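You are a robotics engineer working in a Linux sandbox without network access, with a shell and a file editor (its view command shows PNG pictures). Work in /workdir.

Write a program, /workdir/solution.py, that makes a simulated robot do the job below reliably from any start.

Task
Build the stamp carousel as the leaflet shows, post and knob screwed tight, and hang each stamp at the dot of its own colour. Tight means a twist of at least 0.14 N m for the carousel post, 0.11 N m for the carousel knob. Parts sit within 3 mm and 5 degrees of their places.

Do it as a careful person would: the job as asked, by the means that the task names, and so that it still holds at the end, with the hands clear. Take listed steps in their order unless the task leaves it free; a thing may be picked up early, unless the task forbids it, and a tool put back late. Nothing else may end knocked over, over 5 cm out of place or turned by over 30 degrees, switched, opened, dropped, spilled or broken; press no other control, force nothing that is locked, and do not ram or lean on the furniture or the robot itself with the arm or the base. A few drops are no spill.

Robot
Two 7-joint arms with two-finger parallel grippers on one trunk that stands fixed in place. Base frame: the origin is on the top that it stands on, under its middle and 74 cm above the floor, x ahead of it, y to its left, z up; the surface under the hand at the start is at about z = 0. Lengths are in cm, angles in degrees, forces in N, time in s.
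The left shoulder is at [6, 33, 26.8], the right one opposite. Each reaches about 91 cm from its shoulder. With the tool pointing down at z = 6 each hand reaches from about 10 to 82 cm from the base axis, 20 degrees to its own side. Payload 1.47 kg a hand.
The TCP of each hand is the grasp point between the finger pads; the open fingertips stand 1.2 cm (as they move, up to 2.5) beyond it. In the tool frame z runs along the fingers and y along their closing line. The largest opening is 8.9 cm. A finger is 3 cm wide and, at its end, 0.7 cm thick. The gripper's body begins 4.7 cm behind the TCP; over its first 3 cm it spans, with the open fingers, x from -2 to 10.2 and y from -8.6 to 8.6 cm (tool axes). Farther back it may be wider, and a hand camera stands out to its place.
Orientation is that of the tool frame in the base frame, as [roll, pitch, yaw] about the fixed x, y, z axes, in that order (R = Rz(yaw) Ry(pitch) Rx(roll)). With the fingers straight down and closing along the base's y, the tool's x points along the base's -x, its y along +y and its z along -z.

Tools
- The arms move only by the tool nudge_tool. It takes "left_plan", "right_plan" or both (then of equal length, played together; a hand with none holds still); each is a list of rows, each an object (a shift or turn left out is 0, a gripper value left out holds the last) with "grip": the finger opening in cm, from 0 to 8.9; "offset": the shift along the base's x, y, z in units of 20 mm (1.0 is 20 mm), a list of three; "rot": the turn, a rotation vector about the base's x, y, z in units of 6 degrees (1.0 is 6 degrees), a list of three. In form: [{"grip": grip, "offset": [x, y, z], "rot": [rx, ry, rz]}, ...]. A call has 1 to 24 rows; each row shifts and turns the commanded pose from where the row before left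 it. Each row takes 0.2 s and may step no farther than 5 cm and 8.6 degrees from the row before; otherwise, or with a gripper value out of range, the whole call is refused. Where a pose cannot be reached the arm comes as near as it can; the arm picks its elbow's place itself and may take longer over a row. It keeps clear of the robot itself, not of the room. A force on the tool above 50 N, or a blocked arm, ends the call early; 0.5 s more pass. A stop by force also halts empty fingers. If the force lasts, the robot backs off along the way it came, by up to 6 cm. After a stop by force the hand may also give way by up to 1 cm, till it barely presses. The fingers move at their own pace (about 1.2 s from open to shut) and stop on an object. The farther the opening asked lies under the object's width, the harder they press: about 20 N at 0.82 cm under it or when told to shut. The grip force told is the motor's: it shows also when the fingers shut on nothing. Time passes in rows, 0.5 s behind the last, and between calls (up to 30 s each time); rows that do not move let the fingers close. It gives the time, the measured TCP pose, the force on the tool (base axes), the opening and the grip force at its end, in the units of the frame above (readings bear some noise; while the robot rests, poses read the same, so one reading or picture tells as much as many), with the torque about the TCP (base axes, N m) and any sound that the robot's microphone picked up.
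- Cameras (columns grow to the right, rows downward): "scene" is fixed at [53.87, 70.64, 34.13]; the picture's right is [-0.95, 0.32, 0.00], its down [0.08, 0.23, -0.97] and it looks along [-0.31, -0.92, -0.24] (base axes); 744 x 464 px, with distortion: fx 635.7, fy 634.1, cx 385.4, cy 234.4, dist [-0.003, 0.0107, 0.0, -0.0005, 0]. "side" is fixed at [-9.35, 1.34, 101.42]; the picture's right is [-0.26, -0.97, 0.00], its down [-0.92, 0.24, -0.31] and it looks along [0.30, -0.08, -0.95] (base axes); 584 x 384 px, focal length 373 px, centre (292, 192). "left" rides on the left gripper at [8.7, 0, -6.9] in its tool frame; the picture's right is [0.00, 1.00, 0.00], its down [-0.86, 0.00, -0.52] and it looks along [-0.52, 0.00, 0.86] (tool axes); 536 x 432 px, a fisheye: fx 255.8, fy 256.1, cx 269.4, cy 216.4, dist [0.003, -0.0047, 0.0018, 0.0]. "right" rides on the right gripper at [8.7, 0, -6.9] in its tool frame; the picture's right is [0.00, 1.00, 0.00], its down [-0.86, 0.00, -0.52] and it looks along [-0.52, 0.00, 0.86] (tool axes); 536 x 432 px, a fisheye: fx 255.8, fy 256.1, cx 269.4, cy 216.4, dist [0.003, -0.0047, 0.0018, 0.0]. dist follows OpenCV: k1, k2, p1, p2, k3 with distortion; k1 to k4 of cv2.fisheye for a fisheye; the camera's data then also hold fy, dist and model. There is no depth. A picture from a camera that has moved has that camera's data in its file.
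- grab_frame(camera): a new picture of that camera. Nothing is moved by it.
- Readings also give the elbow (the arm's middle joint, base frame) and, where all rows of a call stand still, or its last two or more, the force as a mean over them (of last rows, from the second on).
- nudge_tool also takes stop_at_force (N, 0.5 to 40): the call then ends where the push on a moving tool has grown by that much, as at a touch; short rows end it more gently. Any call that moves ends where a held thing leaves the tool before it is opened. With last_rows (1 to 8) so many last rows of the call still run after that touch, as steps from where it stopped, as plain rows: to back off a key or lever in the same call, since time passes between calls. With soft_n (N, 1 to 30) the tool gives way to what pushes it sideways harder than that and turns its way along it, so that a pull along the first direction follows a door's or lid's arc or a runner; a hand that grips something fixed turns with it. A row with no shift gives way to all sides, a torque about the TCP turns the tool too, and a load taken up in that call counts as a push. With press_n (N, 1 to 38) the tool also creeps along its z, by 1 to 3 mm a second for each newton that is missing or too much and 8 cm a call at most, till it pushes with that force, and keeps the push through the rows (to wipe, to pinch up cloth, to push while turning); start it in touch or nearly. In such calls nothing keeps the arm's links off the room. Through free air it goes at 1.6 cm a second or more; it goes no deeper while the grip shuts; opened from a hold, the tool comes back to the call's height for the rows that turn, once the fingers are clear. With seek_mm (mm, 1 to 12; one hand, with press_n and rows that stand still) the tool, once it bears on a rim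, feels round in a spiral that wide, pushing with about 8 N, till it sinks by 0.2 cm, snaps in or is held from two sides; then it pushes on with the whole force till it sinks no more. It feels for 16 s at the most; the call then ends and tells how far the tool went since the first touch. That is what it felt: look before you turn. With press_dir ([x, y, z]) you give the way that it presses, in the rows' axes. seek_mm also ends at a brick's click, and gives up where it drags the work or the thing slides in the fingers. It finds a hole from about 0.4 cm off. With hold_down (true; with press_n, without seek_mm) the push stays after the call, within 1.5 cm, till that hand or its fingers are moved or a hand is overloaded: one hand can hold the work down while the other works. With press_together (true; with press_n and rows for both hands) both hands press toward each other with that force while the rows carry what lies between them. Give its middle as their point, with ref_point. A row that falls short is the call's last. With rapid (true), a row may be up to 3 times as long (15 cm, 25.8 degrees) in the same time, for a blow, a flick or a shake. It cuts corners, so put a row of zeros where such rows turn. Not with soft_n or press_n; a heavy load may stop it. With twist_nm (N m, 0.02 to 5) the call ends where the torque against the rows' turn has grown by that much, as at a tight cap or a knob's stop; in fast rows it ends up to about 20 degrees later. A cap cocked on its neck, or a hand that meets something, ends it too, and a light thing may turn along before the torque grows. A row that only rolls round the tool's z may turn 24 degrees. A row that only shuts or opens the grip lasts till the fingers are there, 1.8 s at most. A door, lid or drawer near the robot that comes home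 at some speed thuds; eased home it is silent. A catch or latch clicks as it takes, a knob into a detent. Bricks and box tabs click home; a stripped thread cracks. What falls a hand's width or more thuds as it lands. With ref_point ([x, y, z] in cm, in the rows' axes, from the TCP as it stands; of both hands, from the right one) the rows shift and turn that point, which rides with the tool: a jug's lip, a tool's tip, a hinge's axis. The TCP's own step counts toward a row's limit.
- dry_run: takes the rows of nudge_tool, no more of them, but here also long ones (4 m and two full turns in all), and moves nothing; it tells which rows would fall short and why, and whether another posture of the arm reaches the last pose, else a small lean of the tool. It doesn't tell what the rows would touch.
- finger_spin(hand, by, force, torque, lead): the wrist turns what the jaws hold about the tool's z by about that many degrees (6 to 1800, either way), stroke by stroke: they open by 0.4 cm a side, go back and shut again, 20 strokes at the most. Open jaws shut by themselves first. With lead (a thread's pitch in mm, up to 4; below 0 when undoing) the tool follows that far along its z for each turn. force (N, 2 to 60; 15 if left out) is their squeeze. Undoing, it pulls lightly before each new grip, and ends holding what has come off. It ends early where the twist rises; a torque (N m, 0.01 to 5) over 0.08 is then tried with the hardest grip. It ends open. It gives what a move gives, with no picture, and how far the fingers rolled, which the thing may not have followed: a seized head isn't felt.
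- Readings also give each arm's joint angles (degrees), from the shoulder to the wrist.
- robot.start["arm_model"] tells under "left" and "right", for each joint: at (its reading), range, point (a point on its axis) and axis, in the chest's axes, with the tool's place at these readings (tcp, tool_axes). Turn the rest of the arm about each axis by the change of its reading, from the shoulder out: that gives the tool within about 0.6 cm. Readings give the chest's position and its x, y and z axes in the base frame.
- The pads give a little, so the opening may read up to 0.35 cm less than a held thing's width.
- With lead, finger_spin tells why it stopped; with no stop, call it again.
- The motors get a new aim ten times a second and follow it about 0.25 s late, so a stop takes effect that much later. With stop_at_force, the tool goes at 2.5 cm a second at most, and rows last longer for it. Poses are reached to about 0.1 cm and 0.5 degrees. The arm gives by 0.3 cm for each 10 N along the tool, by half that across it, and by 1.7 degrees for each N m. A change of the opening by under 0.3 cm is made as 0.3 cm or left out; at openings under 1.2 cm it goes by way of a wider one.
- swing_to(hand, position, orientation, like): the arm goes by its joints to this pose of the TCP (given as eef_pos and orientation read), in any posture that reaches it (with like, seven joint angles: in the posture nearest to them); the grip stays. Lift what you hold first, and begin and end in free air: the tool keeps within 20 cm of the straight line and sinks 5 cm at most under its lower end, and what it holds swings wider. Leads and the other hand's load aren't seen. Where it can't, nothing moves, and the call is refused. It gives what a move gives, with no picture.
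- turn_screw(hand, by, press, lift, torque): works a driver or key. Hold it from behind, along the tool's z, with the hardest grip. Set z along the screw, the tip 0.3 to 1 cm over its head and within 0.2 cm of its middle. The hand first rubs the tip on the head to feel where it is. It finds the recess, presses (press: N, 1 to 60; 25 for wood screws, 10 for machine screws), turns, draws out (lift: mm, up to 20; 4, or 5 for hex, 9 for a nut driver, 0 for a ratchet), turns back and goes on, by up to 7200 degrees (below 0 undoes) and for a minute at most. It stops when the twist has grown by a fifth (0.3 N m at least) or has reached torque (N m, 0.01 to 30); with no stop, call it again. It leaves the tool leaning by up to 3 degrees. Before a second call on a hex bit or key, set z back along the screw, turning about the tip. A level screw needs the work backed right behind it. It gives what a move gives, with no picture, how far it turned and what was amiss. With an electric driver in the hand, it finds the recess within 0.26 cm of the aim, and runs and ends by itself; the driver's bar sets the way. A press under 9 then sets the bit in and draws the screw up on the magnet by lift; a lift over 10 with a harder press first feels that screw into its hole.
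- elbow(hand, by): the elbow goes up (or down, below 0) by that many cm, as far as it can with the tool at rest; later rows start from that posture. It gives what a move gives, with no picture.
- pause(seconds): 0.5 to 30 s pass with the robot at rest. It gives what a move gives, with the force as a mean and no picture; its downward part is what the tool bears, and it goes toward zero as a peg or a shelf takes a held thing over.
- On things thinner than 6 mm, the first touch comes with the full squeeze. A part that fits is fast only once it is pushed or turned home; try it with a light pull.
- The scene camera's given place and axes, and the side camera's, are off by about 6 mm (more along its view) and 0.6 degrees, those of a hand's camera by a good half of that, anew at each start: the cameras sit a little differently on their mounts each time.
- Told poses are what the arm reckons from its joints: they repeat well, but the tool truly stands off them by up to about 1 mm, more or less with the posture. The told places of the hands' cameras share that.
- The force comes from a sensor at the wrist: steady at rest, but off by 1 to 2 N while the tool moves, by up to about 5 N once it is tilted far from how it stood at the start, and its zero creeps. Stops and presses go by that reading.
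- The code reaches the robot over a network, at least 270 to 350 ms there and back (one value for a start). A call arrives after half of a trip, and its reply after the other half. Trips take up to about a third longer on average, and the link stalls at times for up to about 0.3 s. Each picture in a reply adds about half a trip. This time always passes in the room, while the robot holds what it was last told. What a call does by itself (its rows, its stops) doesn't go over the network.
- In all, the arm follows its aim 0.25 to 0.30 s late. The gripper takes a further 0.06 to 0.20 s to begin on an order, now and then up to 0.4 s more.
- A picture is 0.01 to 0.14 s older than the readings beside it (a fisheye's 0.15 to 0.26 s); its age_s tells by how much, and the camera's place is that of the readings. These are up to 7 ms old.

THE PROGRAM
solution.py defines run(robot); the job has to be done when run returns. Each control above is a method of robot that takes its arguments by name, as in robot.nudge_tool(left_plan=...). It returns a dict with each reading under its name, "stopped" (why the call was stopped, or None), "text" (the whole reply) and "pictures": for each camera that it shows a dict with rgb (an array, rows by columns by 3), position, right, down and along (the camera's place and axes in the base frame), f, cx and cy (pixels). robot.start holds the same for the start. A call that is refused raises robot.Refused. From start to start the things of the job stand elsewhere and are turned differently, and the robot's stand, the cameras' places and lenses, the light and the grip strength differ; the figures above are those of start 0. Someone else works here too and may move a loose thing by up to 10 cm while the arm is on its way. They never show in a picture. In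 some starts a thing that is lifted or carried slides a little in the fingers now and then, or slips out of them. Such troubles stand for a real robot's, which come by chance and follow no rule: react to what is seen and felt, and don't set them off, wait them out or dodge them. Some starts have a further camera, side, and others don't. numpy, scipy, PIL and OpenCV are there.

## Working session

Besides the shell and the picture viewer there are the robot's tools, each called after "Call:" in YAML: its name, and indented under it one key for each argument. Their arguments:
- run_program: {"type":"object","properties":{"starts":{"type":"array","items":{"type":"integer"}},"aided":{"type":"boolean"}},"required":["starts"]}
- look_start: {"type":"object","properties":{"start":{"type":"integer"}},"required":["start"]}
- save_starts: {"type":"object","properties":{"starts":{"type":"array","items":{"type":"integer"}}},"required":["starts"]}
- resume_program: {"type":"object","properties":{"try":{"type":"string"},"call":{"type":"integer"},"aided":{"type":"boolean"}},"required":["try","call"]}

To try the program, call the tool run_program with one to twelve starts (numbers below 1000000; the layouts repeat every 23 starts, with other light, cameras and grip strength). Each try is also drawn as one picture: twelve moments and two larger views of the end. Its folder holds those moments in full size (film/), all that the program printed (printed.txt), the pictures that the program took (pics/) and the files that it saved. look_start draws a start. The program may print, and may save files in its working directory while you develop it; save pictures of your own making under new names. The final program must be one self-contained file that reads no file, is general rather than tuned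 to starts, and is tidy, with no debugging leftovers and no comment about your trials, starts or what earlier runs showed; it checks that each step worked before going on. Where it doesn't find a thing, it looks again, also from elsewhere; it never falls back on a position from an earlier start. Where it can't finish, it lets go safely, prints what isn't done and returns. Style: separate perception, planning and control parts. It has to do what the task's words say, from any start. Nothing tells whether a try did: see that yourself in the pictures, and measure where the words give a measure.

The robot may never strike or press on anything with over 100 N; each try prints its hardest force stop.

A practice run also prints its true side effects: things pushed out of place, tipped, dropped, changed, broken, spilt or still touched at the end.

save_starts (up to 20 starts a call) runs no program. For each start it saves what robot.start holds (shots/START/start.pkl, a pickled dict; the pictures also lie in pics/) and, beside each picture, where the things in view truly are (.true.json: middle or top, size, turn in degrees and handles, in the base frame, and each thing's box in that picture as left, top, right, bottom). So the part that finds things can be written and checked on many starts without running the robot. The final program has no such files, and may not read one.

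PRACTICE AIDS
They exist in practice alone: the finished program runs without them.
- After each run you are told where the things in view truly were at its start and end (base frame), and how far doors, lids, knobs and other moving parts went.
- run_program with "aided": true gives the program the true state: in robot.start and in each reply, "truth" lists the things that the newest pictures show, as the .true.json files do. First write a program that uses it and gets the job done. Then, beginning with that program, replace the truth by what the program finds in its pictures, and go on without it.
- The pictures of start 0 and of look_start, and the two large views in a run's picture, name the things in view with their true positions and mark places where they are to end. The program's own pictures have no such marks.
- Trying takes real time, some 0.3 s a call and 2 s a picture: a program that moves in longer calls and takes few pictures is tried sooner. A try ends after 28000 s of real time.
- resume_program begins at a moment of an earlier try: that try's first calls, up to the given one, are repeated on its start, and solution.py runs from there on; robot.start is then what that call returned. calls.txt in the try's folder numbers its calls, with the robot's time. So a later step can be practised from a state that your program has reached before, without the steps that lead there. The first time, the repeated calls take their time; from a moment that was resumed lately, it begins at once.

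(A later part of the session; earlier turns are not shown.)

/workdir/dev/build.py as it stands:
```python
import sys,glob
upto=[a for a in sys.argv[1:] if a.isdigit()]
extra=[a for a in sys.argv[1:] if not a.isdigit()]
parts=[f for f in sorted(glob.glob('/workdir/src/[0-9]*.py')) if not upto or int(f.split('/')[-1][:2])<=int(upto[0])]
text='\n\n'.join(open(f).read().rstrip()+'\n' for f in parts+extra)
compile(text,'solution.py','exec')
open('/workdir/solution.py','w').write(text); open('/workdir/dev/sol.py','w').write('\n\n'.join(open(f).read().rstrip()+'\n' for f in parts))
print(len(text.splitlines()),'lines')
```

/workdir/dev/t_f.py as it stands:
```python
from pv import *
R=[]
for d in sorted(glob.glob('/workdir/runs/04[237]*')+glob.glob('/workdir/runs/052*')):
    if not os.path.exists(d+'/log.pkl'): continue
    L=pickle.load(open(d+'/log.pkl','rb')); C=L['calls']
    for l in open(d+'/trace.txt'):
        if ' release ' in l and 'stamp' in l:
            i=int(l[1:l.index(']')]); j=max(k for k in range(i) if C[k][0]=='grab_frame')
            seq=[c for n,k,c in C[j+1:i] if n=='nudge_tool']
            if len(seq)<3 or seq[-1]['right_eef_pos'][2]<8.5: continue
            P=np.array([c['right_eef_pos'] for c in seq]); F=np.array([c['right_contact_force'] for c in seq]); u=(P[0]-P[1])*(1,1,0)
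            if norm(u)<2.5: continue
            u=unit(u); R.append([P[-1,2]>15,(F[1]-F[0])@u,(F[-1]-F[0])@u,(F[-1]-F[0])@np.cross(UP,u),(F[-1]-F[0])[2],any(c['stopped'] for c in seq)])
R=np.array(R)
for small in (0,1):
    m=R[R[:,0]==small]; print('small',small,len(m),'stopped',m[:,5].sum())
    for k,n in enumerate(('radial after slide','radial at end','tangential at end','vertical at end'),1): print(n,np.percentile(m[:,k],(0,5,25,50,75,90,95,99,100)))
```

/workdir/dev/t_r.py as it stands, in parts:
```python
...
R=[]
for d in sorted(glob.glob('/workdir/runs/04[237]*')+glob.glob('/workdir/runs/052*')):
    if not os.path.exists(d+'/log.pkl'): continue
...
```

Call:
run_program:
  starts: [139,141,123,124,125,126,127,128,129,130]

```text
start 139: the program ran to its end; ended at 1577 s after 681 calls; force stops 0; side effects: none; picture: runs/056_start139/film.png
truly, at the start (base frame, cm): carousel foot middle [31.1, -3.7, 1.4], turned -89.0 degrees; spacer tube middle [43.9, -8.7, 3.1], turned 58.0 degrees; large fork disc middle [40.5, 18.0, 1.1], turned -93.0 degrees; black knob stamp middle [27.9, 16.6, 3.4], turned -80.0 degrees; yellow knob stamp middle [16.9, 21.1, 3.4], turned 117.0 degrees; blue knob stamp middle [23.1, -15.9, 3.4], turned -93.0 degrees; orange knob stamp middle [14.7, -3.5, 3.4], turned -25.0 degrees; white knob stamp middle [6.5, -22.9, 3.4], turned 131.0 degrees; green knob stamp middle [29.0, -14.3, 3.4], turned -79.0 degrees; purple knob stamp middle [15.1, -10.8, 3.4], turned -44.0 degrees; red knob stamp middle [22.6, 24.9, 3.4], turned 76.0 degrees; small fork disc middle [44.6, -22.7, 1.1], turned 94.0 degrees; pink knob stamp middle [32.8, -20.5, 3.1], turned 123.0 degrees; teal knob stamp middle [17.6,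 4.1, 3.1], turned -54.0 degrees; brown knob stamp middle [21.8, -29.2, 3.1], turned -129.0 degrees; grey knob stamp middle [9.7, 9.6, 3.1], turned -51.0 degrees
truly, at the end (base frame, cm): carousel foot middle [31.2, -3.7, 1.4], turned -100.0 degrees; spacer tube middle [31.2, -3.6, 12.9], turned 25.0 degrees; large fork disc middle [31.1, -3.7, 8.7], turned -91.0 degrees; black knob stamp middle [24.5, -3.5, 6.7], turned -91.0 degrees; yellow knob stamp middle [26.2, -8.3, 6.7], turned -46.0 degrees; blue knob stamp middle [30.9, -10.3, 6.7], turned -1.0 degrees; orange knob stamp middle [35.7, -8.4, 6.7], turned 44.0 degrees; white knob stamp middle [37.9, -3.7, 6.7], turned 92.0 degrees; green knob stamp middle [35.9, 1.0, 6.7], turned 133.0 degrees; purple knob stamp middle [31.2, 2.9, 6.7], turned 175.0 degrees; red knob stamp middle [26.6, 1.2, 6.7], turned -138.0 degrees; small fork disc middle [31.1, -3.7, 17.1], turned -91.0 degrees; pink knob stamp middle [26.5, -3.5, 15.4], turned -91.0 degrees; teal knob stamp middle [31.0, -8.2, 15.4], turned -3.0 degrees; brown knob stamp middle [35.6, -3.7, 15.4], turned 87.0 degrees; grey knob stamp middle [31.3, 0.9, 15.4], turned 179.0 degrees
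The carousel is built and all stamps hang.

start 141: the program ran to its end; ended at 1907 s after 840 calls; force stops 0; side effects: none; picture: runs/056_start141/film.png
truly, at the start (base frame, cm): carousel foot middle [33.7, -24.8, 1.4], turned -95.0 degrees; spacer tube middle [45.3, -28.1, 4.3], turned -122.0 degrees; large fork disc middle [43.4, -5.6, 1.1], turned -91.0 degrees; black knob stamp middle [26.1, -4.4, 3.4], turned -16.0 degrees; yellow knob stamp middle [14.4, 3.9, 3.4], turned 28.0 degrees; blue knob stamp middle [28.8, -35.9, 3.4], turned -87.0 degrees; orange knob stamp middle [17.3, -18.9, 3.4], turned 129.0 degrees; white knob stamp middle [4.8, -45.2, 3.4], turned -10.0 degrees; green knob stamp middle [21.2, -42.9, 3.4], turned -76.0 degrees; purple knob stamp middle [21.1, -35.4, 3.4], turned 32.0 degrees; red knob stamp middle [23.7, 5.3, 3.4], turned 114.0 degrees; small fork disc middle [44.3, -42.2, 1.1], turned -111.0 degrees; pink knob stamp middle [24.1, -54.0, 3.1], turned 72.0 degrees; teal knob stamp middle [26.7, -14.1, 3.1], turned -103.0 degrees; brown knob stamp middle [29.0, -43.3, 3.1], turned 55.0 degrees; grey knob stamp middle [8.6, -20.7, 3.1], turned 148.0 degrees
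truly, at the end (base frame, cm): carousel foot middle [33.7, -24.8, 1.4], turned -96.0 degrees; spacer tube middle [33.7, -24.8, 12.9], turned -122.0 degrees; large fork disc middle [33.7, -24.7, 8.7], turned -102.0 degrees; black knob stamp middle [27.2, -23.4, 6.7], turned -101.0 degrees; yellow knob stamp middle [28.2, -28.3, 6.7], turned -57.0 degrees; blue knob stamp middle [32.3, -31.3, 6.7], turned -13.0 degrees; orange knob stamp middle [37.4, -30.3, 6.7], turned 33.0 degrees; white knob stamp middle [40.0, -26.1, 6.7], turned 78.0 degrees; green knob stamp middle [39.2, -21.1, 6.7], turned 123.0 degrees; purple knob stamp middle [35.0, -18.2, 6.7], turned 169.0 degrees; red knob stamp middle [30.0, -19.3, 6.7], turned -146.0 degrees; small fork disc middle [33.7, -24.8, 17.1], turned -101.0 degrees; pink knob stamp middle [29.2, -23.9, 15.4], turned -102.0 degrees; teal knob stamp middle [32.7, -29.3, 15.4], turned -12.0 degrees; brown knob stamp middle [38.2, -25.6, 15.4], turned 76.0 degrees; grey knob stamp middle [34.7, -20.2, 15.4], turned 171.0 degrees
Trying to put the large disc on: the part slipped out of the fingers.
Trying to hang the red stamp: the red stamp hangs off its place.
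The carousel is built and all stamps hang.

start 123: the program ran to its end; ended at 1728 s after 756 calls; force stops 0; side effects: none; picture: runs/056_start123/film.png
truly, at the start (base frame, cm): carousel foot middle [33.4, -11.1, 1.4], turned -86.0 degrees; spacer tube middle [42.4, -8.1, 3.1], turned -37.0 degrees; large fork disc middle [40.9, 6.3, 1.1], turned -87.0 degrees; black knob stamp middle [22.2, 10.3, 3.4], turned -89.0 degrees; yellow knob stamp middle [18.8, 16.9, 3.4], turned -25.0 degrees; blue knob stamp middle [21.4, -15.1, 3.4], turned 145.0 degrees; orange knob stamp middle [16.8, -1.6, 3.4], turned -27.0 degrees; white knob stamp middle [14.3, -39.9, 3.4], turned 38.0 degrees; green knob stamp middle [27.5, -31.8, 3.4], turned -60.0 degrees; purple knob stamp middle [28.2, -24.0, 3.4], turned 170.0 degrees; red knob stamp middle [27.8, 13.4, 3.4], turned 169.0 degrees; small fork disc middle [42.4, -28.6, 1.1], turned -127.0 degrees; pink knob stamp middle [13.8, -24.0, 3.1], turned 51.0 degrees; teal knob stamp middle [23.7, 0.9, 3.1], turned -79.0 degrees; brown knob stamp middle [20.3, -41.5, 3.1], turned -90.0 degrees; grey knob stamp middle [10.7, 3.7, 3.1], turned 137.0 degrees
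truly, at the end (base frame, cm): carousel foot middle [33.4, -11.1, 1.4], turned -86.0 degrees; spacer tube middle [33.4, -11.2, 12.9], turned -38.0 degrees; large fork disc middle [33.4, -11.1, 8.7], turned -80.0 degrees; black knob stamp middle [27.0, -12.3, 6.7], turned -80.0 degrees; yellow knob stamp middle [29.5, -16.5, 6.7], turned -35.0 degrees; blue knob stamp middle [34.5, -17.7, 6.7], turned 11.0 degrees; orange knob stamp middle [38.6, -14.8, 6.7], turned 55.0 degrees; white knob stamp middle [39.7, -9.9, 6.7], turned 101.0 degrees; green knob stamp middle [37.1, -5.7, 6.7], turned 144.0 degrees; purple knob stamp middle [32.1, -4.5, 6.7], turned -171.0 degrees; red knob stamp middle [27.8, -7.3, 6.7], turned -125.0 degrees; small fork disc middle [33.4, -11.1, 17.1], turned -80.0 degrees; pink knob stamp middle [28.9, -11.9, 15.4], turned -79.0 degrees; teal knob stamp middle [34.2, -15.5, 15.4], turned 9.0 degrees; brown knob stamp middle [38.0, -10.3, 15.4], turned 98.0 degrees; grey knob stamp middle [32.6, -6.5, 15.4], turned -170.0 degrees
Trying to hang the white stamp: the arm has no free way there.
Trying to hang the grey stamp: the grey stamp hangs off its place.
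Trying to hang the pink stamp: the arm has no free way there.
The carousel is built and all stamps hang.

start 124: the program ran to its end; ended at 1634 s after 725 calls; force stops 0; side effects: none; picture: runs/056_start124/film.png
truly, at the start (base frame, cm): carousel foot middle [32.3, -9.4, 1.4], turned -97.0 degrees; spacer tube middle [20.7, -5.7, 3.1], turned 77.0 degrees; large fork disc middle [39.5, 7.4, 1.1], turned -88.0 degrees; black knob stamp middle [21.8, 10.7, 3.4], turned -122.0 degrees; yellow knob stamp middle [24.6, 17.5, 3.4], turned 48.0 degrees; blue knob stamp middle [30.2, -21.8, 3.4], turned -81.0 degrees; orange knob stamp middle [17.3, 1.8, 3.4], turned -174.0 degrees; white knob stamp middle [23.1, -23.8, 3.4], turned 159.0 degrees; green knob stamp middle [28.3, -30.5, 3.4], turned -22.0 degrees; purple knob stamp middle [9.5, -15.8, 3.4], turned -160.0 degrees; red knob stamp middle [32.7, 21.0, 3.4], turned 113.0 degrees; small fork disc middle [42.2, -31.9, 1.1], turned -113.0 degrees; pink knob stamp middle [4.5, -18.7, 3.1], turned -96.0 degrees; teal knob stamp middle [27.0, 4.8, 3.1], turned 65.0 degrees; brown knob stamp middle [29.2, -38.4, 3.1], turned 96.0 degrees; grey knob stamp middle [10.5, 4.3, 3.1], turned 169.0 degrees
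truly, at the end (base frame, cm): carousel foot middle [32.3, -9.4, 1.4], turned -97.0 degrees; spacer tube middle [32.3, -9.4, 12.9], turned 152.0 degrees; large fork disc middle [32.4, -9.4, 8.7], turned -85.0 degrees; black knob stamp middle [26.0, -10.1, 6.7], turned -85.0 degrees; yellow knob stamp middle [28.2, -14.5, 6.7], turned -39.0 degrees; blue knob stamp middle [33.1, -15.9, 6.7], turned 5.0 degrees; orange knob stamp middle [37.5, -13.6, 6.7], turned 51.0 degrees; white knob stamp middle [38.8, -8.8, 6.7], turned 96.0 degrees; green knob stamp middle [36.7, -4.3, 6.7], turned 140.0 degrees; purple knob stamp middle [31.8, -2.8, 6.7], turned -175.0 degrees; red knob stamp middle [27.4, -5.3, 6.7], turned -131.0 degrees; small fork disc middle [32.3, -9.4, 17.1], turned -83.0 degrees; pink knob stamp middle [27.8, -10.0, 15.4], turned -84.0 degrees; teal knob stamp middle [32.9, -13.9, 15.4], turned 6.0 degrees; brown knob stamp middle [37.0, -8.9, 15.4], turned 96.0 degrees; grey knob stamp middle [31.8, -4.8, 15.4], turned -173.0 degrees
Trying to hang the black stamp: the black stamp hangs off its place.
The carousel is built and all stamps hang.

start 125: the program ran to its end; ended at 1708 s after 791 calls; force stops 0; side effects: none; picture: runs/056_start125/film.png
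truly, at the start (base frame, cm): carousel foot middle [27.6, -4.4, 1.4], turned 176.0 degrees; spacer tube middle [39.4, -8.9, 3.1], turned -141.0 degrees; large fork disc middle [38.2, 16.4, 1.1], turned -82.0 degrees; black knob stamp middle [24.8, 14.2, 3.4], turned -162.0 degrees; yellow knob stamp middle [13.8, 15.1, 3.4], turned 14.0 degrees; blue knob stamp middle [32.4, -15.6, 3.4], turned -136.0 degrees; orange knob stamp middle [10.8, -5.9, 3.4], turned -99.0 degrees; white knob stamp middle [5.8, -23.4, 3.4], turned 48.0 degrees; green knob stamp middle [30.4, -21.9, 3.4], turned 105.0 degrees; purple knob stamp middle [24.9, -26.0, 3.4], turned -16.0 degrees; red knob stamp middle [22.8, 23.6, 3.4], turned 130.0 degrees; small fork disc middle [43.6, -23.5, 1.1], turned 95.0 degrees; pink knob stamp middle [16.8, -11.8, 3.1], turned -47.0 degrees; teal knob stamp middle [19.4, 5.7, 3.1], turned -78.0 degrees; brown knob stamp middle [18.9, -34.4, 3.1], turned 162.0 degrees; grey knob stamp middle [9.6, 2.7, 3.1], turned 124.0 degrees
truly, at the end (base frame, cm): carousel foot middle [27.6, -4.5, 1.4], turned 176.0 degrees; spacer tube middle [27.7, -4.5, 12.9], turned -165.0 degrees; large fork disc middle [27.6, -4.5, 8.7], turned -61.0 degrees; black knob stamp middle [21.9, -7.9, 6.7], turned -62.0 degrees; yellow knob stamp middle [25.9, -10.9, 6.7], turned -17.0 degrees; blue knob stamp middle [30.9, -10.4, 6.7], turned 30.0 degrees; orange knob stamp middle [33.9, -6.4, 6.7], turned 74.0 degrees; white knob stamp middle [33.3, -1.4, 6.7], turned 120.0 degrees; green knob stamp middle [29.4, 1.7, 6.7], turned 164.0 degrees; purple knob stamp middle [24.4, 1.2, 6.7], turned -151.0 degrees; red knob stamp middle [21.3, -2.8, 6.7], turned -107.0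 degrees; small fork disc middle [27.7, -4.5, 17.1], turned -61.0 degrees; pink knob stamp middle [23.5, -6.8, 15.4], turned -62.0 degrees; teal knob stamp middle [29.9, -8.4, 15.4], turned 29.0 degrees; brown knob stamp middle [31.8, -2.2, 15.4], turned 119.0 degrees; grey knob stamp middle [25.4, -0.4, 15.4], turned -150.0 degrees
Trying to hang the white stamp: the arm has no free way there.
Trying to hang the white stamp: the white stamp hangs off its place.
The carousel is built and all stamps hang.

start 126: the program ran to its end; ended at 1695 s after 758 calls; force stops 0; side effects: none; picture: runs/056_start126/film.png
truly, at the start (base frame, cm): carousel foot middle [28.8, -32.9, 1.4], turned -95.0 degrees; spacer tube middle [24.6, -42.8, 3.1], turned 116.0 degrees; large fork disc middle [41.8, -13.9, 1.1], turned -91.0 degrees; black knob stamp middle [27.0, -7.8, 3.4], turned -162.0 degrees; yellow knob stamp middle [14.0, -18.5, 3.4], turned -93.0 degrees; blue knob stamp middle [39.6, -43.7, 3.4], turned -71.0 degrees; orange knob stamp middle [13.7, -24.4, 3.4], turned 109.0 degrees; white knob stamp middle [7.3, -55.7, 3.4], turned 70.0 degrees; green knob stamp middle [26.7, -57.2, 3.4], turned -59.0 degrees; purple knob stamp middle [13.1, -42.1, 3.4], turned -41.0 degrees; red knob stamp middle [42.6, -0.7, 3.4], turned -59.0 degrees; small fork disc middle [43.8, -57.6, 1.1], turned 72.0 degrees; pink knob stamp middle [19.4, -48.8, 3.1], turned -170.0 degrees; teal knob stamp middle [28.1, -21.5, 3.1], turned -79.0 degrees; brown knob stamp middle [24.5, -63.5, 3.1], turned 163.0 degrees; grey knob stamp middle [24.4, -14.3, 3.1], turned -113.0 degrees
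truly, at the end (base frame, cm): carousel foot middle [28.8, -32.9, 1.4], turned -95.0 degrees; spacer tube middle [28.9, -32.9, 12.9], turned 91.0 degrees; large fork disc middle [28.8, -32.9, 8.7], turned -64.0 degrees; black knob stamp middle [22.9, -35.7, 6.7], turned -63.0 degrees; yellow knob stamp middle [26.6, -39.0, 6.7], turned -21.0 degrees; blue knob stamp middle [31.6, -38.7, 6.7], turned 25.0 degrees; orange knob stamp middle [35.1, -35.1, 6.7], turned 71.0 degrees; white knob stamp middle [34.7, -30.1, 6.7], turned 116.0 degrees; green knob stamp middle [31.0, -26.7, 6.7], turned 160.0 degrees; purple knob stamp middle [26.0, -27.0, 6.7], turned -155.0 degrees; red knob stamp middle [22.7, -30.7, 6.7], turned -109.0 degrees; small fork disc middle [28.9, -32.9, 17.1], turned -64.0 degrees; pink knob stamp middle [24.7, -34.9, 15.4], turned -63.0 degrees; teal knob stamp middle [30.8, -36.9, 15.4], turned 26.0 degrees; brown knob stamp middle [33.0, -30.8, 15.4], turned 115.0 degrees; grey knob stamp middle [26.9, -28.8, 15.4], turned -155.0 degrees
Trying to hang the green stamp: the green stamp hangs off its place.
The carousel is built and all stamps hang.

start 127: the program ran to its end; ended at 1953 s after 882 calls; force stops 0; side effects: none; picture: runs/056_start127/film.png
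truly, at the start (base frame, cm): carousel foot middle [32.0, -16.2, 1.4], turned -97.0 degrees; spacer tube middle [14.4, -26.0, 3.1], turned -174.0 degrees; large fork disc middle [42.8, 0.8, 1.1], turned -100.0 degrees; black knob stamp middle [29.5, 6.7, 3.4], turned -83.0 degrees; yellow knob stamp middle [8.1, 8.8, 3.4], turned 137.0 degrees; blue knob stamp middle [34.4, -32.7, 3.4], turned -164.0 degrees; orange knob stamp middle [22.4, 2.5, 3.4], turned -58.0 degrees; green knob stamp middle [19.2, -39.9, 3.4], turned -79.0 degrees; purple knob stamp middle [13.6, -12.0, 3.4], turned -97.0 degrees; red knob stamp middle [20.8, 14.3, 3.4], turned 132.0 degrees; small fork disc middle [38.5, -45.7, 1.1], turned 35.0 degrees; pink knob stamp middle [19.2, -32.3, 3.1], turned -123.0 degrees; teal knob stamp middle [21.7, -15.9, 3.1], turned 161.0 degrees; brown knob stamp middle [13.7, -46.0, 3.1], turned 79.0 degrees; grey knob stamp middle [10.8, -1.6, 3.1], turned 176.0 degrees; carousel post middle [43.8, -20.5, 9.9], turned 80.0 degrees
truly, at the end (base frame, cm): carousel foot middle [31.9, -16.3, 1.4], turned -98.0 degrees; spacer tube middle [31.9, -16.3, 12.9], turned -138.0 degrees; large fork disc middle [31.9, -16.3, 8.7], turned -103.0 degrees; black knob stamp middle [25.4, -14.8, 6.7], turned -102.0 degrees; yellow knob stamp middle [26.3, -19.7, 6.7], turned -58.0 degrees; blue knob stamp middle [30.4, -22.7, 6.7], turned -13.0 degrees; orange knob stamp middle [35.3, -21.9, 6.7], turned 33.0 degrees; white knob stamp middle [38.1, -17.8, 6.7], turned 78.0 degrees; green knob stamp middle [37.3, -12.8, 6.7], turned 121.0 degrees; purple knob stamp middle [33.2, -9.8, 6.7], turned 167.0 degrees; red knob stamp middle [28.3, -10.8, 6.7], turned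 -147.0 degrees; small fork disc middle [31.9, -16.2, 17.1], turned -104.0 degrees; pink knob stamp middle [27.4, -15.2, 15.4], turned -103.0 degrees; teal knob stamp middle [30.8, -20.8, 15.4], turned -12.0 degrees; brown knob stamp middle [36.5, -17.2, 15.4], turned 78.0 degrees; grey knob stamp middle [33.0, -11.6, 15.4], turned 168.0 degrees
Trying to hang the white stamp: the arm has no free way there.
Trying to hang the red stamp: the red stamp hangs off its place.
Trying to hang the green stamp: the arm has no free way there.
Trying to hang the yellow stamp: the yellow stamp hangs off its place.
Trying to hang the teal stamp: the teal stamp hangs off its place.
Trying to hang the pink stamp: the carousel is no longer in its place.
Trying to hang the pink stamp: the pink stamp hangs off its place.
The carousel is built and all stamps hang.

start 128: the program ran to its end; ended at 1730 s after 799 calls; force stops 0; side effects: none; picture: runs/056_start128/film.png
truly, at the start (base frame, cm): carousel foot middle [33.2, -13.5, 1.4], turned 177.0 degrees; spacer tube middle [35.5, -43.8, 3.1], turned -60.0 degrees; large fork disc middle [40.5, 3.9, 1.1], turned -92.0 degrees; black knob stamp middle [26.8, 4.5, 3.4], turned 6.0 degrees; yellow knob stamp middle [20.4, 12.0, 3.4], turned -120.0 degrees; blue knob stamp middle [22.2, -13.7, 3.4], turned 30.0 degrees; orange knob stamp middle [15.0, -6.6, 3.4], turned -32.0 degrees; white knob stamp middle [9.2, -44.7, 3.4], turned -52.0 degrees; green knob stamp middle [25.8, -25.1, 3.4], turned -20.0 degrees; purple knob stamp middle [7.3, -17.6, 3.4], turned 171.0 degrees; red knob stamp middle [42.9, 16.9, 3.4], turned 164.0 degrees; small fork disc middle [41.7, -33.2, 1.1], turned -86.0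 degrees; pink knob stamp middle [20.4, -42.9, 3.1], turned 173.0 degrees; teal knob stamp middle [23.9, -3.7, 3.1], turned -105.0 degrees; brown knob stamp middle [19.6, -34.0, 3.1], turned 151.0 degrees; grey knob stamp middle [10.0, 3.0, 3.1], turned -108.0 degrees
truly, at the end (base frame, cm): carousel foot middle [33.2, -13.5, 1.4], turned 177.0 degrees; spacer tube middle [33.2, -13.6, 12.9], turned -20.0 degrees; large fork disc middle [33.2, -13.5, 8.7], turned -81.0 degrees; black knob stamp middle [26.8, -14.4, 6.7], turned -81.0 degrees; yellow knob stamp middle [29.4, -18.7, 6.7], turned -37.0 degrees; blue knob stamp middle [34.3, -20.1, 6.7], turned 9.0 degrees; orange knob stamp middle [38.5, -17.3, 6.7], turned 53.0 degrees; white knob stamp middle [39.7, -12.5, 6.7], turned 98.0 degrees; green knob stamp middle [37.1, -8.4, 6.7], turned 144.0 degrees; purple knob stamp middle [32.2, -6.9, 6.7], turned -171.0 degrees; red knob stamp middle [28.0, -9.6, 6.7], turned -127.0 degrees; small fork disc middle [33.2, -13.6, 17.1], turned -81.0 degrees; pink knob stamp middle [28.5, -14.2, 15.4], turned -81.0 degrees; teal knob stamp middle [33.9, -18.1, 15.4], turned 8.0 degrees; brown knob stamp middle [37.8, -13.0, 15.4], turned 98.0 degrees; grey knob stamp middle [32.5, -9.0, 15.4], turned -170.0 degrees
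Trying to hang the white stamp: the arm has no free way there.
Trying to hang the white stamp: the part slipped out of the fingers.
Trying to hang the yellow stamp: the yellow stamp hangs off its place.
The carousel is built and all stamps hang.

start 129: the program ran to its end; ended at 1846 s after 813 calls; force stops 0; side effects: none; picture: runs/056_start129/film.png
truly, at the start (base frame, cm): carousel foot middle [37.8, -28.8, 1.4], turned -69.0 degrees; spacer tube middle [26.6, -25.4, 3.1], turned -16.0 degrees; large fork disc middle [44.3, -10.4, 1.1], turned -84.0 degrees; black knob stamp middle [27.4, -15.8, 3.4], turned -67.0 degrees; yellow knob stamp middle [3.3, -10.8, 3.4], turned 61.0 degrees; blue knob stamp middle [29.9, -42.8, 3.4], turned -92.0 degrees; orange knob stamp middle [21.6, -16.0, 3.4], turned -161.0 degrees; white knob stamp middle [13.9, -44.2, 3.4], turned -165.0 degrees; green knob stamp middle [35.0, -43.7, 3.4], turned -71.0 degrees; purple knob stamp middle [23.8, -36.1, 3.4], turned -139.0 degrees; red knob stamp middle [22.7, -3.3, 3.4], turned 19.0 degrees; small fork disc middle [45.4, -55.5, 1.1], turned 3.0 degrees; pink knob stamp middle [18.8, -38.9, 3.1], turned -96.0 degrees; teal knob stamp middle [48.1, -25.1, 3.1], turned 88.0 degrees; brown knob stamp middle [32.8, -62.7, 3.1], turned 73.0 degrees; grey knob stamp middle [29.3, -5.5, 3.1], turned -75.0 degrees
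truly, at the end (base frame, cm): carousel foot middle [37.8, -28.8, 1.4], turned -71.0 degrees; spacer tube middle [37.8, -28.8, 12.9], turned -29.0 degrees; large fork disc middle [37.8, -28.8, 8.7], turned -104.0 degrees; black knob stamp middle [31.3, -27.1, 6.7], turned -104.0 degrees; yellow knob stamp middle [32.2, -32.1, 6.7], turned -60.0 degrees; blue knob stamp middle [36.2, -35.0, 6.7], turned -15.0 degrees; orange knob stamp middle [41.2, -34.5, 6.7], turned 30.0 degrees; white knob stamp middle [44.1, -30.4, 6.7], turned 76.0 degrees; green knob stamp middle [43.3, -25.4, 6.7], turned 121.0 degrees; purple knob stamp middle [39.4, -22.3, 6.7], turned 166.0 degrees; red knob stamp middle [34.4, -23.0, 6.7], turned -149.0 degrees; small fork disc middle [37.8, -28.8, 17.1], turned -104.0 degrees; pink knob stamp middle [33.4, -27.7, 15.4], turned -104.0 degrees; teal knob stamp middle [36.7, -33.2, 15.4], turned -14.0 degrees; brown knob stamp middle [42.3, -29.9, 15.4], turned 76.0 degrees; grey knob stamp middle [38.9, -24.4, 15.4], turned 165.0 degrees
Trying to hang the yellow stamp: the yellow stamp hangs off its place.
Trying to hang the teal stamp: the part slipped out of the fingers.
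Trying to hang the teal stamp: the arm has no free way there.
The carousel is built and all stamps hang.

start 130: the program ran to its end; ended at 1792 s after 814 calls; force stops 0; side effects: none; picture: runs/056_start130/film.png
truly, at the start (base frame, cm): carousel foot middle [29.5, -51.0, 1.4], turned -93.0 degrees; spacer tube middle [39.7, -47.1, 3.1], turned 118.0 degrees; large fork disc middle [40.4, -26.7, 1.1], turned -92.0 degrees; black knob stamp middle [22.1, -29.4, 3.4], turned -54.0 degrees; yellow knob stamp middle [16.9, -16.1, 3.4], turned 126.0 degrees; blue knob stamp middle [27.5, -61.9, 3.4], turned 41.0 degrees; orange knob stamp middle [8.1, -46.7, 3.4], turned 57.0 degrees; white knob stamp middle [9.4, -76.6, 3.4], turned 112.0 degrees; green knob stamp middle [27.5, -70.2, 3.4], turned 45.0 degrees; purple knob stamp middle [12.6, -55.7, 3.4], turned 57.0 degrees; red knob stamp middle [25.3, -18.3, 3.4], turned -97.0 degrees; small fork disc middle [39.7, -65.7, 1.1], turned 173.0 degrees; pink knob stamp middle [10.3, -67.4, 3.1], turned -116.0 degrees; teal knob stamp middle [19.1, -50.2, 3.1], turned -37.0 degrees; brown knob stamp middle [26.3, -85.5, 3.1], turned 8.0 degrees; grey knob stamp middle [15.7, -25.1, 3.1], turned -23.0 degrees
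truly, at the end (base frame, cm): carousel foot middle [29.5, -51.0, 1.4], turned -93.0 degrees; spacer tube middle [29.4, -51.0, 12.9], turned 99.0 degrees; large fork disc middle [29.4, -51.0, 8.7], turned -123.0 degrees; black knob stamp middle [23.9, -47.3, 6.7], turned -121.0 degrees; yellow knob stamp middle [23.0, -52.4, 6.7], turned -78.0 degrees; blue knob stamp middle [26.0, -56.5, 6.7], turned -32.0 degrees; orange knob stamp middle [30.8, -57.5, 6.7], turned 13.0 degrees; white knob stamp middle [34.9, -54.6, 6.7], turned 57.0 degrees; green knob stamp middle [35.8, -49.7, 6.7], turned 102.0 degrees; purple knob stamp middle [33.1, -45.5, 6.7], turned 147.0 degrees; red knob stamp middle [28.0, -44.5, 6.7], turned -168.0 degrees; small fork disc middle [29.5, -51.0, 17.1], turned -122.0 degrees; pink knob stamp middle [25.6, -48.7, 15.4], turned -124.0 degrees; teal knob stamp middle [27.0, -54.8, 15.4], turned -33.0 degrees; brown knob stamp middle [33.5, -53.6, 15.4], turned 60.0 degrees; grey knob stamp middle [31.9, -47.1, 15.4], turned 147.0 degrees
Trying to hang the blue stamp: the blue stamp hangs off its place.
Trying to hang the purple stamp: the purple stamp hangs off its place.
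Trying to hang the white stamp: the white stamp hangs off its place.
The carousel is built and all stamps hang.
```

```bash
cd /workdir && python3 dev/build.py && cp solution.py dev/solution_056.py && cd dev && sed -i "s#glob.glob('/workdir/runs/04\[237\]\*')+glob.glob('/workdir/runs/052\*')#glob.glob('/workdir/runs/056*')#" t_f.py t_r.py && python3 t_f.py && python3 t_r.py; grep -c "REFUSED\|DEVIATED\|blocked" ../runs/056*/trace.txt | cut -d/ -f3,4 | tr '\n' ' '; grep -h "REFUSED\|DEVIATED\|blocked\|leant" ../runs/056*/trace.txt | cut -c1-200; grep -B8 -A10 "PRINT.*carousel is no" ../runs/056_start127/trace.txt | cut -c1-170; for d in ../runs/056*; do echo -n "$(basename $d): "; grep "wrench" $d/trace.txt | awk '{printf "%s ",$4}'; grep -c "rose to the torque" $d/trace.txt; done
```

```text
2583 lines
small 0 81 stopped 0.0
radial after slide [-0.45 -0.19 -0.03  0.1   0.22  0.33  0.39  0.51  0.82]
radial at end [-0.7  -0.42 -0.1   0.    0.14  0.24  0.31  0.39  0.61]
tangential at end [-0.41 -0.25 -0.14  0.04  0.17  0.25  0.39  0.54  0.54]
vertical at end [-0.7  -0.3   0.    0.2   0.6   0.9   1.2   1.88  2.2 ]
small 1 20 stopped 1.0
radial after slide [-0.23 -0.21  0.09  0.19  0.27  0.38  0.49  0.49  0.49]
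radial at end [-0.31 -0.3  -0.1   0.07  0.22  0.33  0.47  0.53  0.54]
tangential at end [-0.44 -0.3  -0.09 -0.01  0.1   0.21  0.23  0.3   0.32]
vertical at end [-0.2  -0.1   0.2   0.4   0.7   0.81  0.9   0.9   0.9 ]
small 0 81
first radial [-0.18  -0.14  -0.11  -0.02   0.03   0.11   0.23   0.288  0.32 ]
first tang [-0.12  -0.104 -0.08  -0.05  -0.01   0.03   0.06   0.086  0.11 ]
insp radial [-0.19 -0.19 -0.12 -0.03  0.03  0.1   0.22  0.27  0.27]
insp tang [-0.17 -0.13 -0.09 -0.06 -0.01  0.04  0.08  0.11  0.11]
small 1 20
first radial [-0.18  -0.172 -0.142 -0.03   0.     0.053  0.101  0.108  0.11 ]
first tang [-0.09  -0.081 -0.042 -0.022  0.01   0.028  0.08   0.08   0.08 ]
insp radial [-0.15  -0.14  -0.103 -0.055  0.025  0.043  0.122  0.152  0.16 ]
insp tang [-0.13  -0.119 -0.073 -0.04  -0.005  0.04   0.101  0.108  0.11 ]
[]
056_start123/trace.txt:1 056_start124/trace.txt:1 056_start125/trace.txt:0 056_start126/trace.txt:0 056_start127/trace.txt:0 056_start128/trace.txt:0 056_start129/trace.txt:0 056_start130/trace.txt:0 056_start139/trace.txt:0 056_start141/trace.txt:0 [53] DEVIATED [ 66.  -2. -50. 129.  -1.  67.  -1.] [51.1, -1.3, -35.1, 129.4, -0.4, 67.6, -1.3]
[349] DEVIATED [ 79.  -1. -14. 106.   3.  81. -94.] [62.4, -0.6, 2.3, 105.7, 3.7, 81.6, -94.4]
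[755] ===== hang the pink stamp cpu 179 clock 1739.0
[759] refit pink stamp True d [-0.07 -0.01 -0.  ] yaw 179.6 tilt 0.0 sup 0.63 paint 1.04 lab 0.38
[762] refit pink stamp True d [-0.03  0.05  0.  ] yaw -0.3 tilt 0.0 sup 0.69 paint 1.08 lab 0.78
[762] take pink stamp [ 19.08 -32.27   0.  ] y146.8 t0.0 side 180 lean -40 w 2.2 exit 1
[770] inhand pink stamp d [-0.04 -0.01 -0.04] [-0.32 -0.72 -0.64] sup 0.61
[770] refit small disc False d [0. 0. 0.] yaw 0.0 tilt 0.4 sup 0.61 paint 0.99 lab 0.00
[773] inhand pink stamp d [-0. -0. -0.] [-0.53 -0.34 -0.81] sup 0.61
[774] refit small disc False d [0. 0. 0.] yaw 0.0 tilt 0.4 sup 0.61 paint 1.01 lab 0.00
[774] PRINT Trying to hang the pink stamp: the carousel is no longer in its place.
[782] inhand pink stamp d [-0.01  0.02 -0.02] [0.24 0.55 0.23] sup 0.70
[786] inhand pink stamp d [0.02 0.01 0.02] [ 0.49 -0.29  0.31] sup 0.64
[790] inhand pink stamp d [0.01 0.02 0.01] [-0.06  0.24 -0.17] sup 0.77
[796] inhand pink stamp d [-0.    0.04 -0.  ] [0.3  0.36 0.45] sup 0.77
[799] inhand pink stamp d [-0.02 -0.01 -0.03] [-0.17 -0.19 -0.38] sup 0.77
[802] inhand pink stamp d [ 0. -0.  0.] [-0.12 -0.14 -0.25] sup 0.75
[806] inhand pink stamp d [-0.01  0.   -0.01] [0.41 0.18 0.4 ] sup 0.76
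[809] inhand pink stamp d [ 0. -0.  0.] [-0.09 -0.06 -0.18] sup 0.75
[812] inhand pink stamp d [ 0.01 -0.    0.02] [0.18 0.06 0.19] sup 0.77
[812] stock: missing ['pink stamp'] lying [] changed [] leaflet 51.1
056_start123: 0.110 0.191 2
056_start124: 0.164 0.201 2
056_start125: 0.137 0.172 0.253 2
056_start126: 0.213 2
056_start127: 0.108 0.195 2
056_start128: 0.107 0.218 2
056_start129: 0.181 0.238 2
056_start130: 0.181 0.200 2
056_start139: 0.179 0.193 2
056_start141: 0.144 0.132 0.224 2
```

```bash
cd /workdir && cmp solution.py dev/solution_056.py && python3 dev/lint.py; awk 'length>120' solution.py | wc -l; grep -n -i -E "pickle|open\(\"|open\('|truth|debug|todo|start [0-9]|trial" solution.py; sed -n 1,32p solution.py
```

```text
UNUSED def run
0
"""Builds the stamp carousel as its leaflet shows.

Lengths are in cm, angles in degrees and forces in N, all in the base frame
unless a name says otherwise. The file has five parts: the shapes of the kit
and the robot, perception, planning, control, and the job itself.
"""
import contextlib
import functools
import itertools
from dataclasses import dataclass, field, replace

import cv2
import numpy as np
from scipy import ndimage
from scipy.sparse.csgraph import dijkstra
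from scipy.spatial.distance import cdist
from scipy.spatial.transform import Rotation

UP = np.array([0.0, 0.0, 1.0])


class Trouble(Exception):
    """A step did not work out; the message says what was seen or felt."""


def unit(v):
    v = np.asarray(v, float)
    return v / np.maximum(np.linalg.norm(v, axis=-1, keepdims=True), 1e-12)


def norm(v):
    return np.linalg.norm(v, axis=-1)
```

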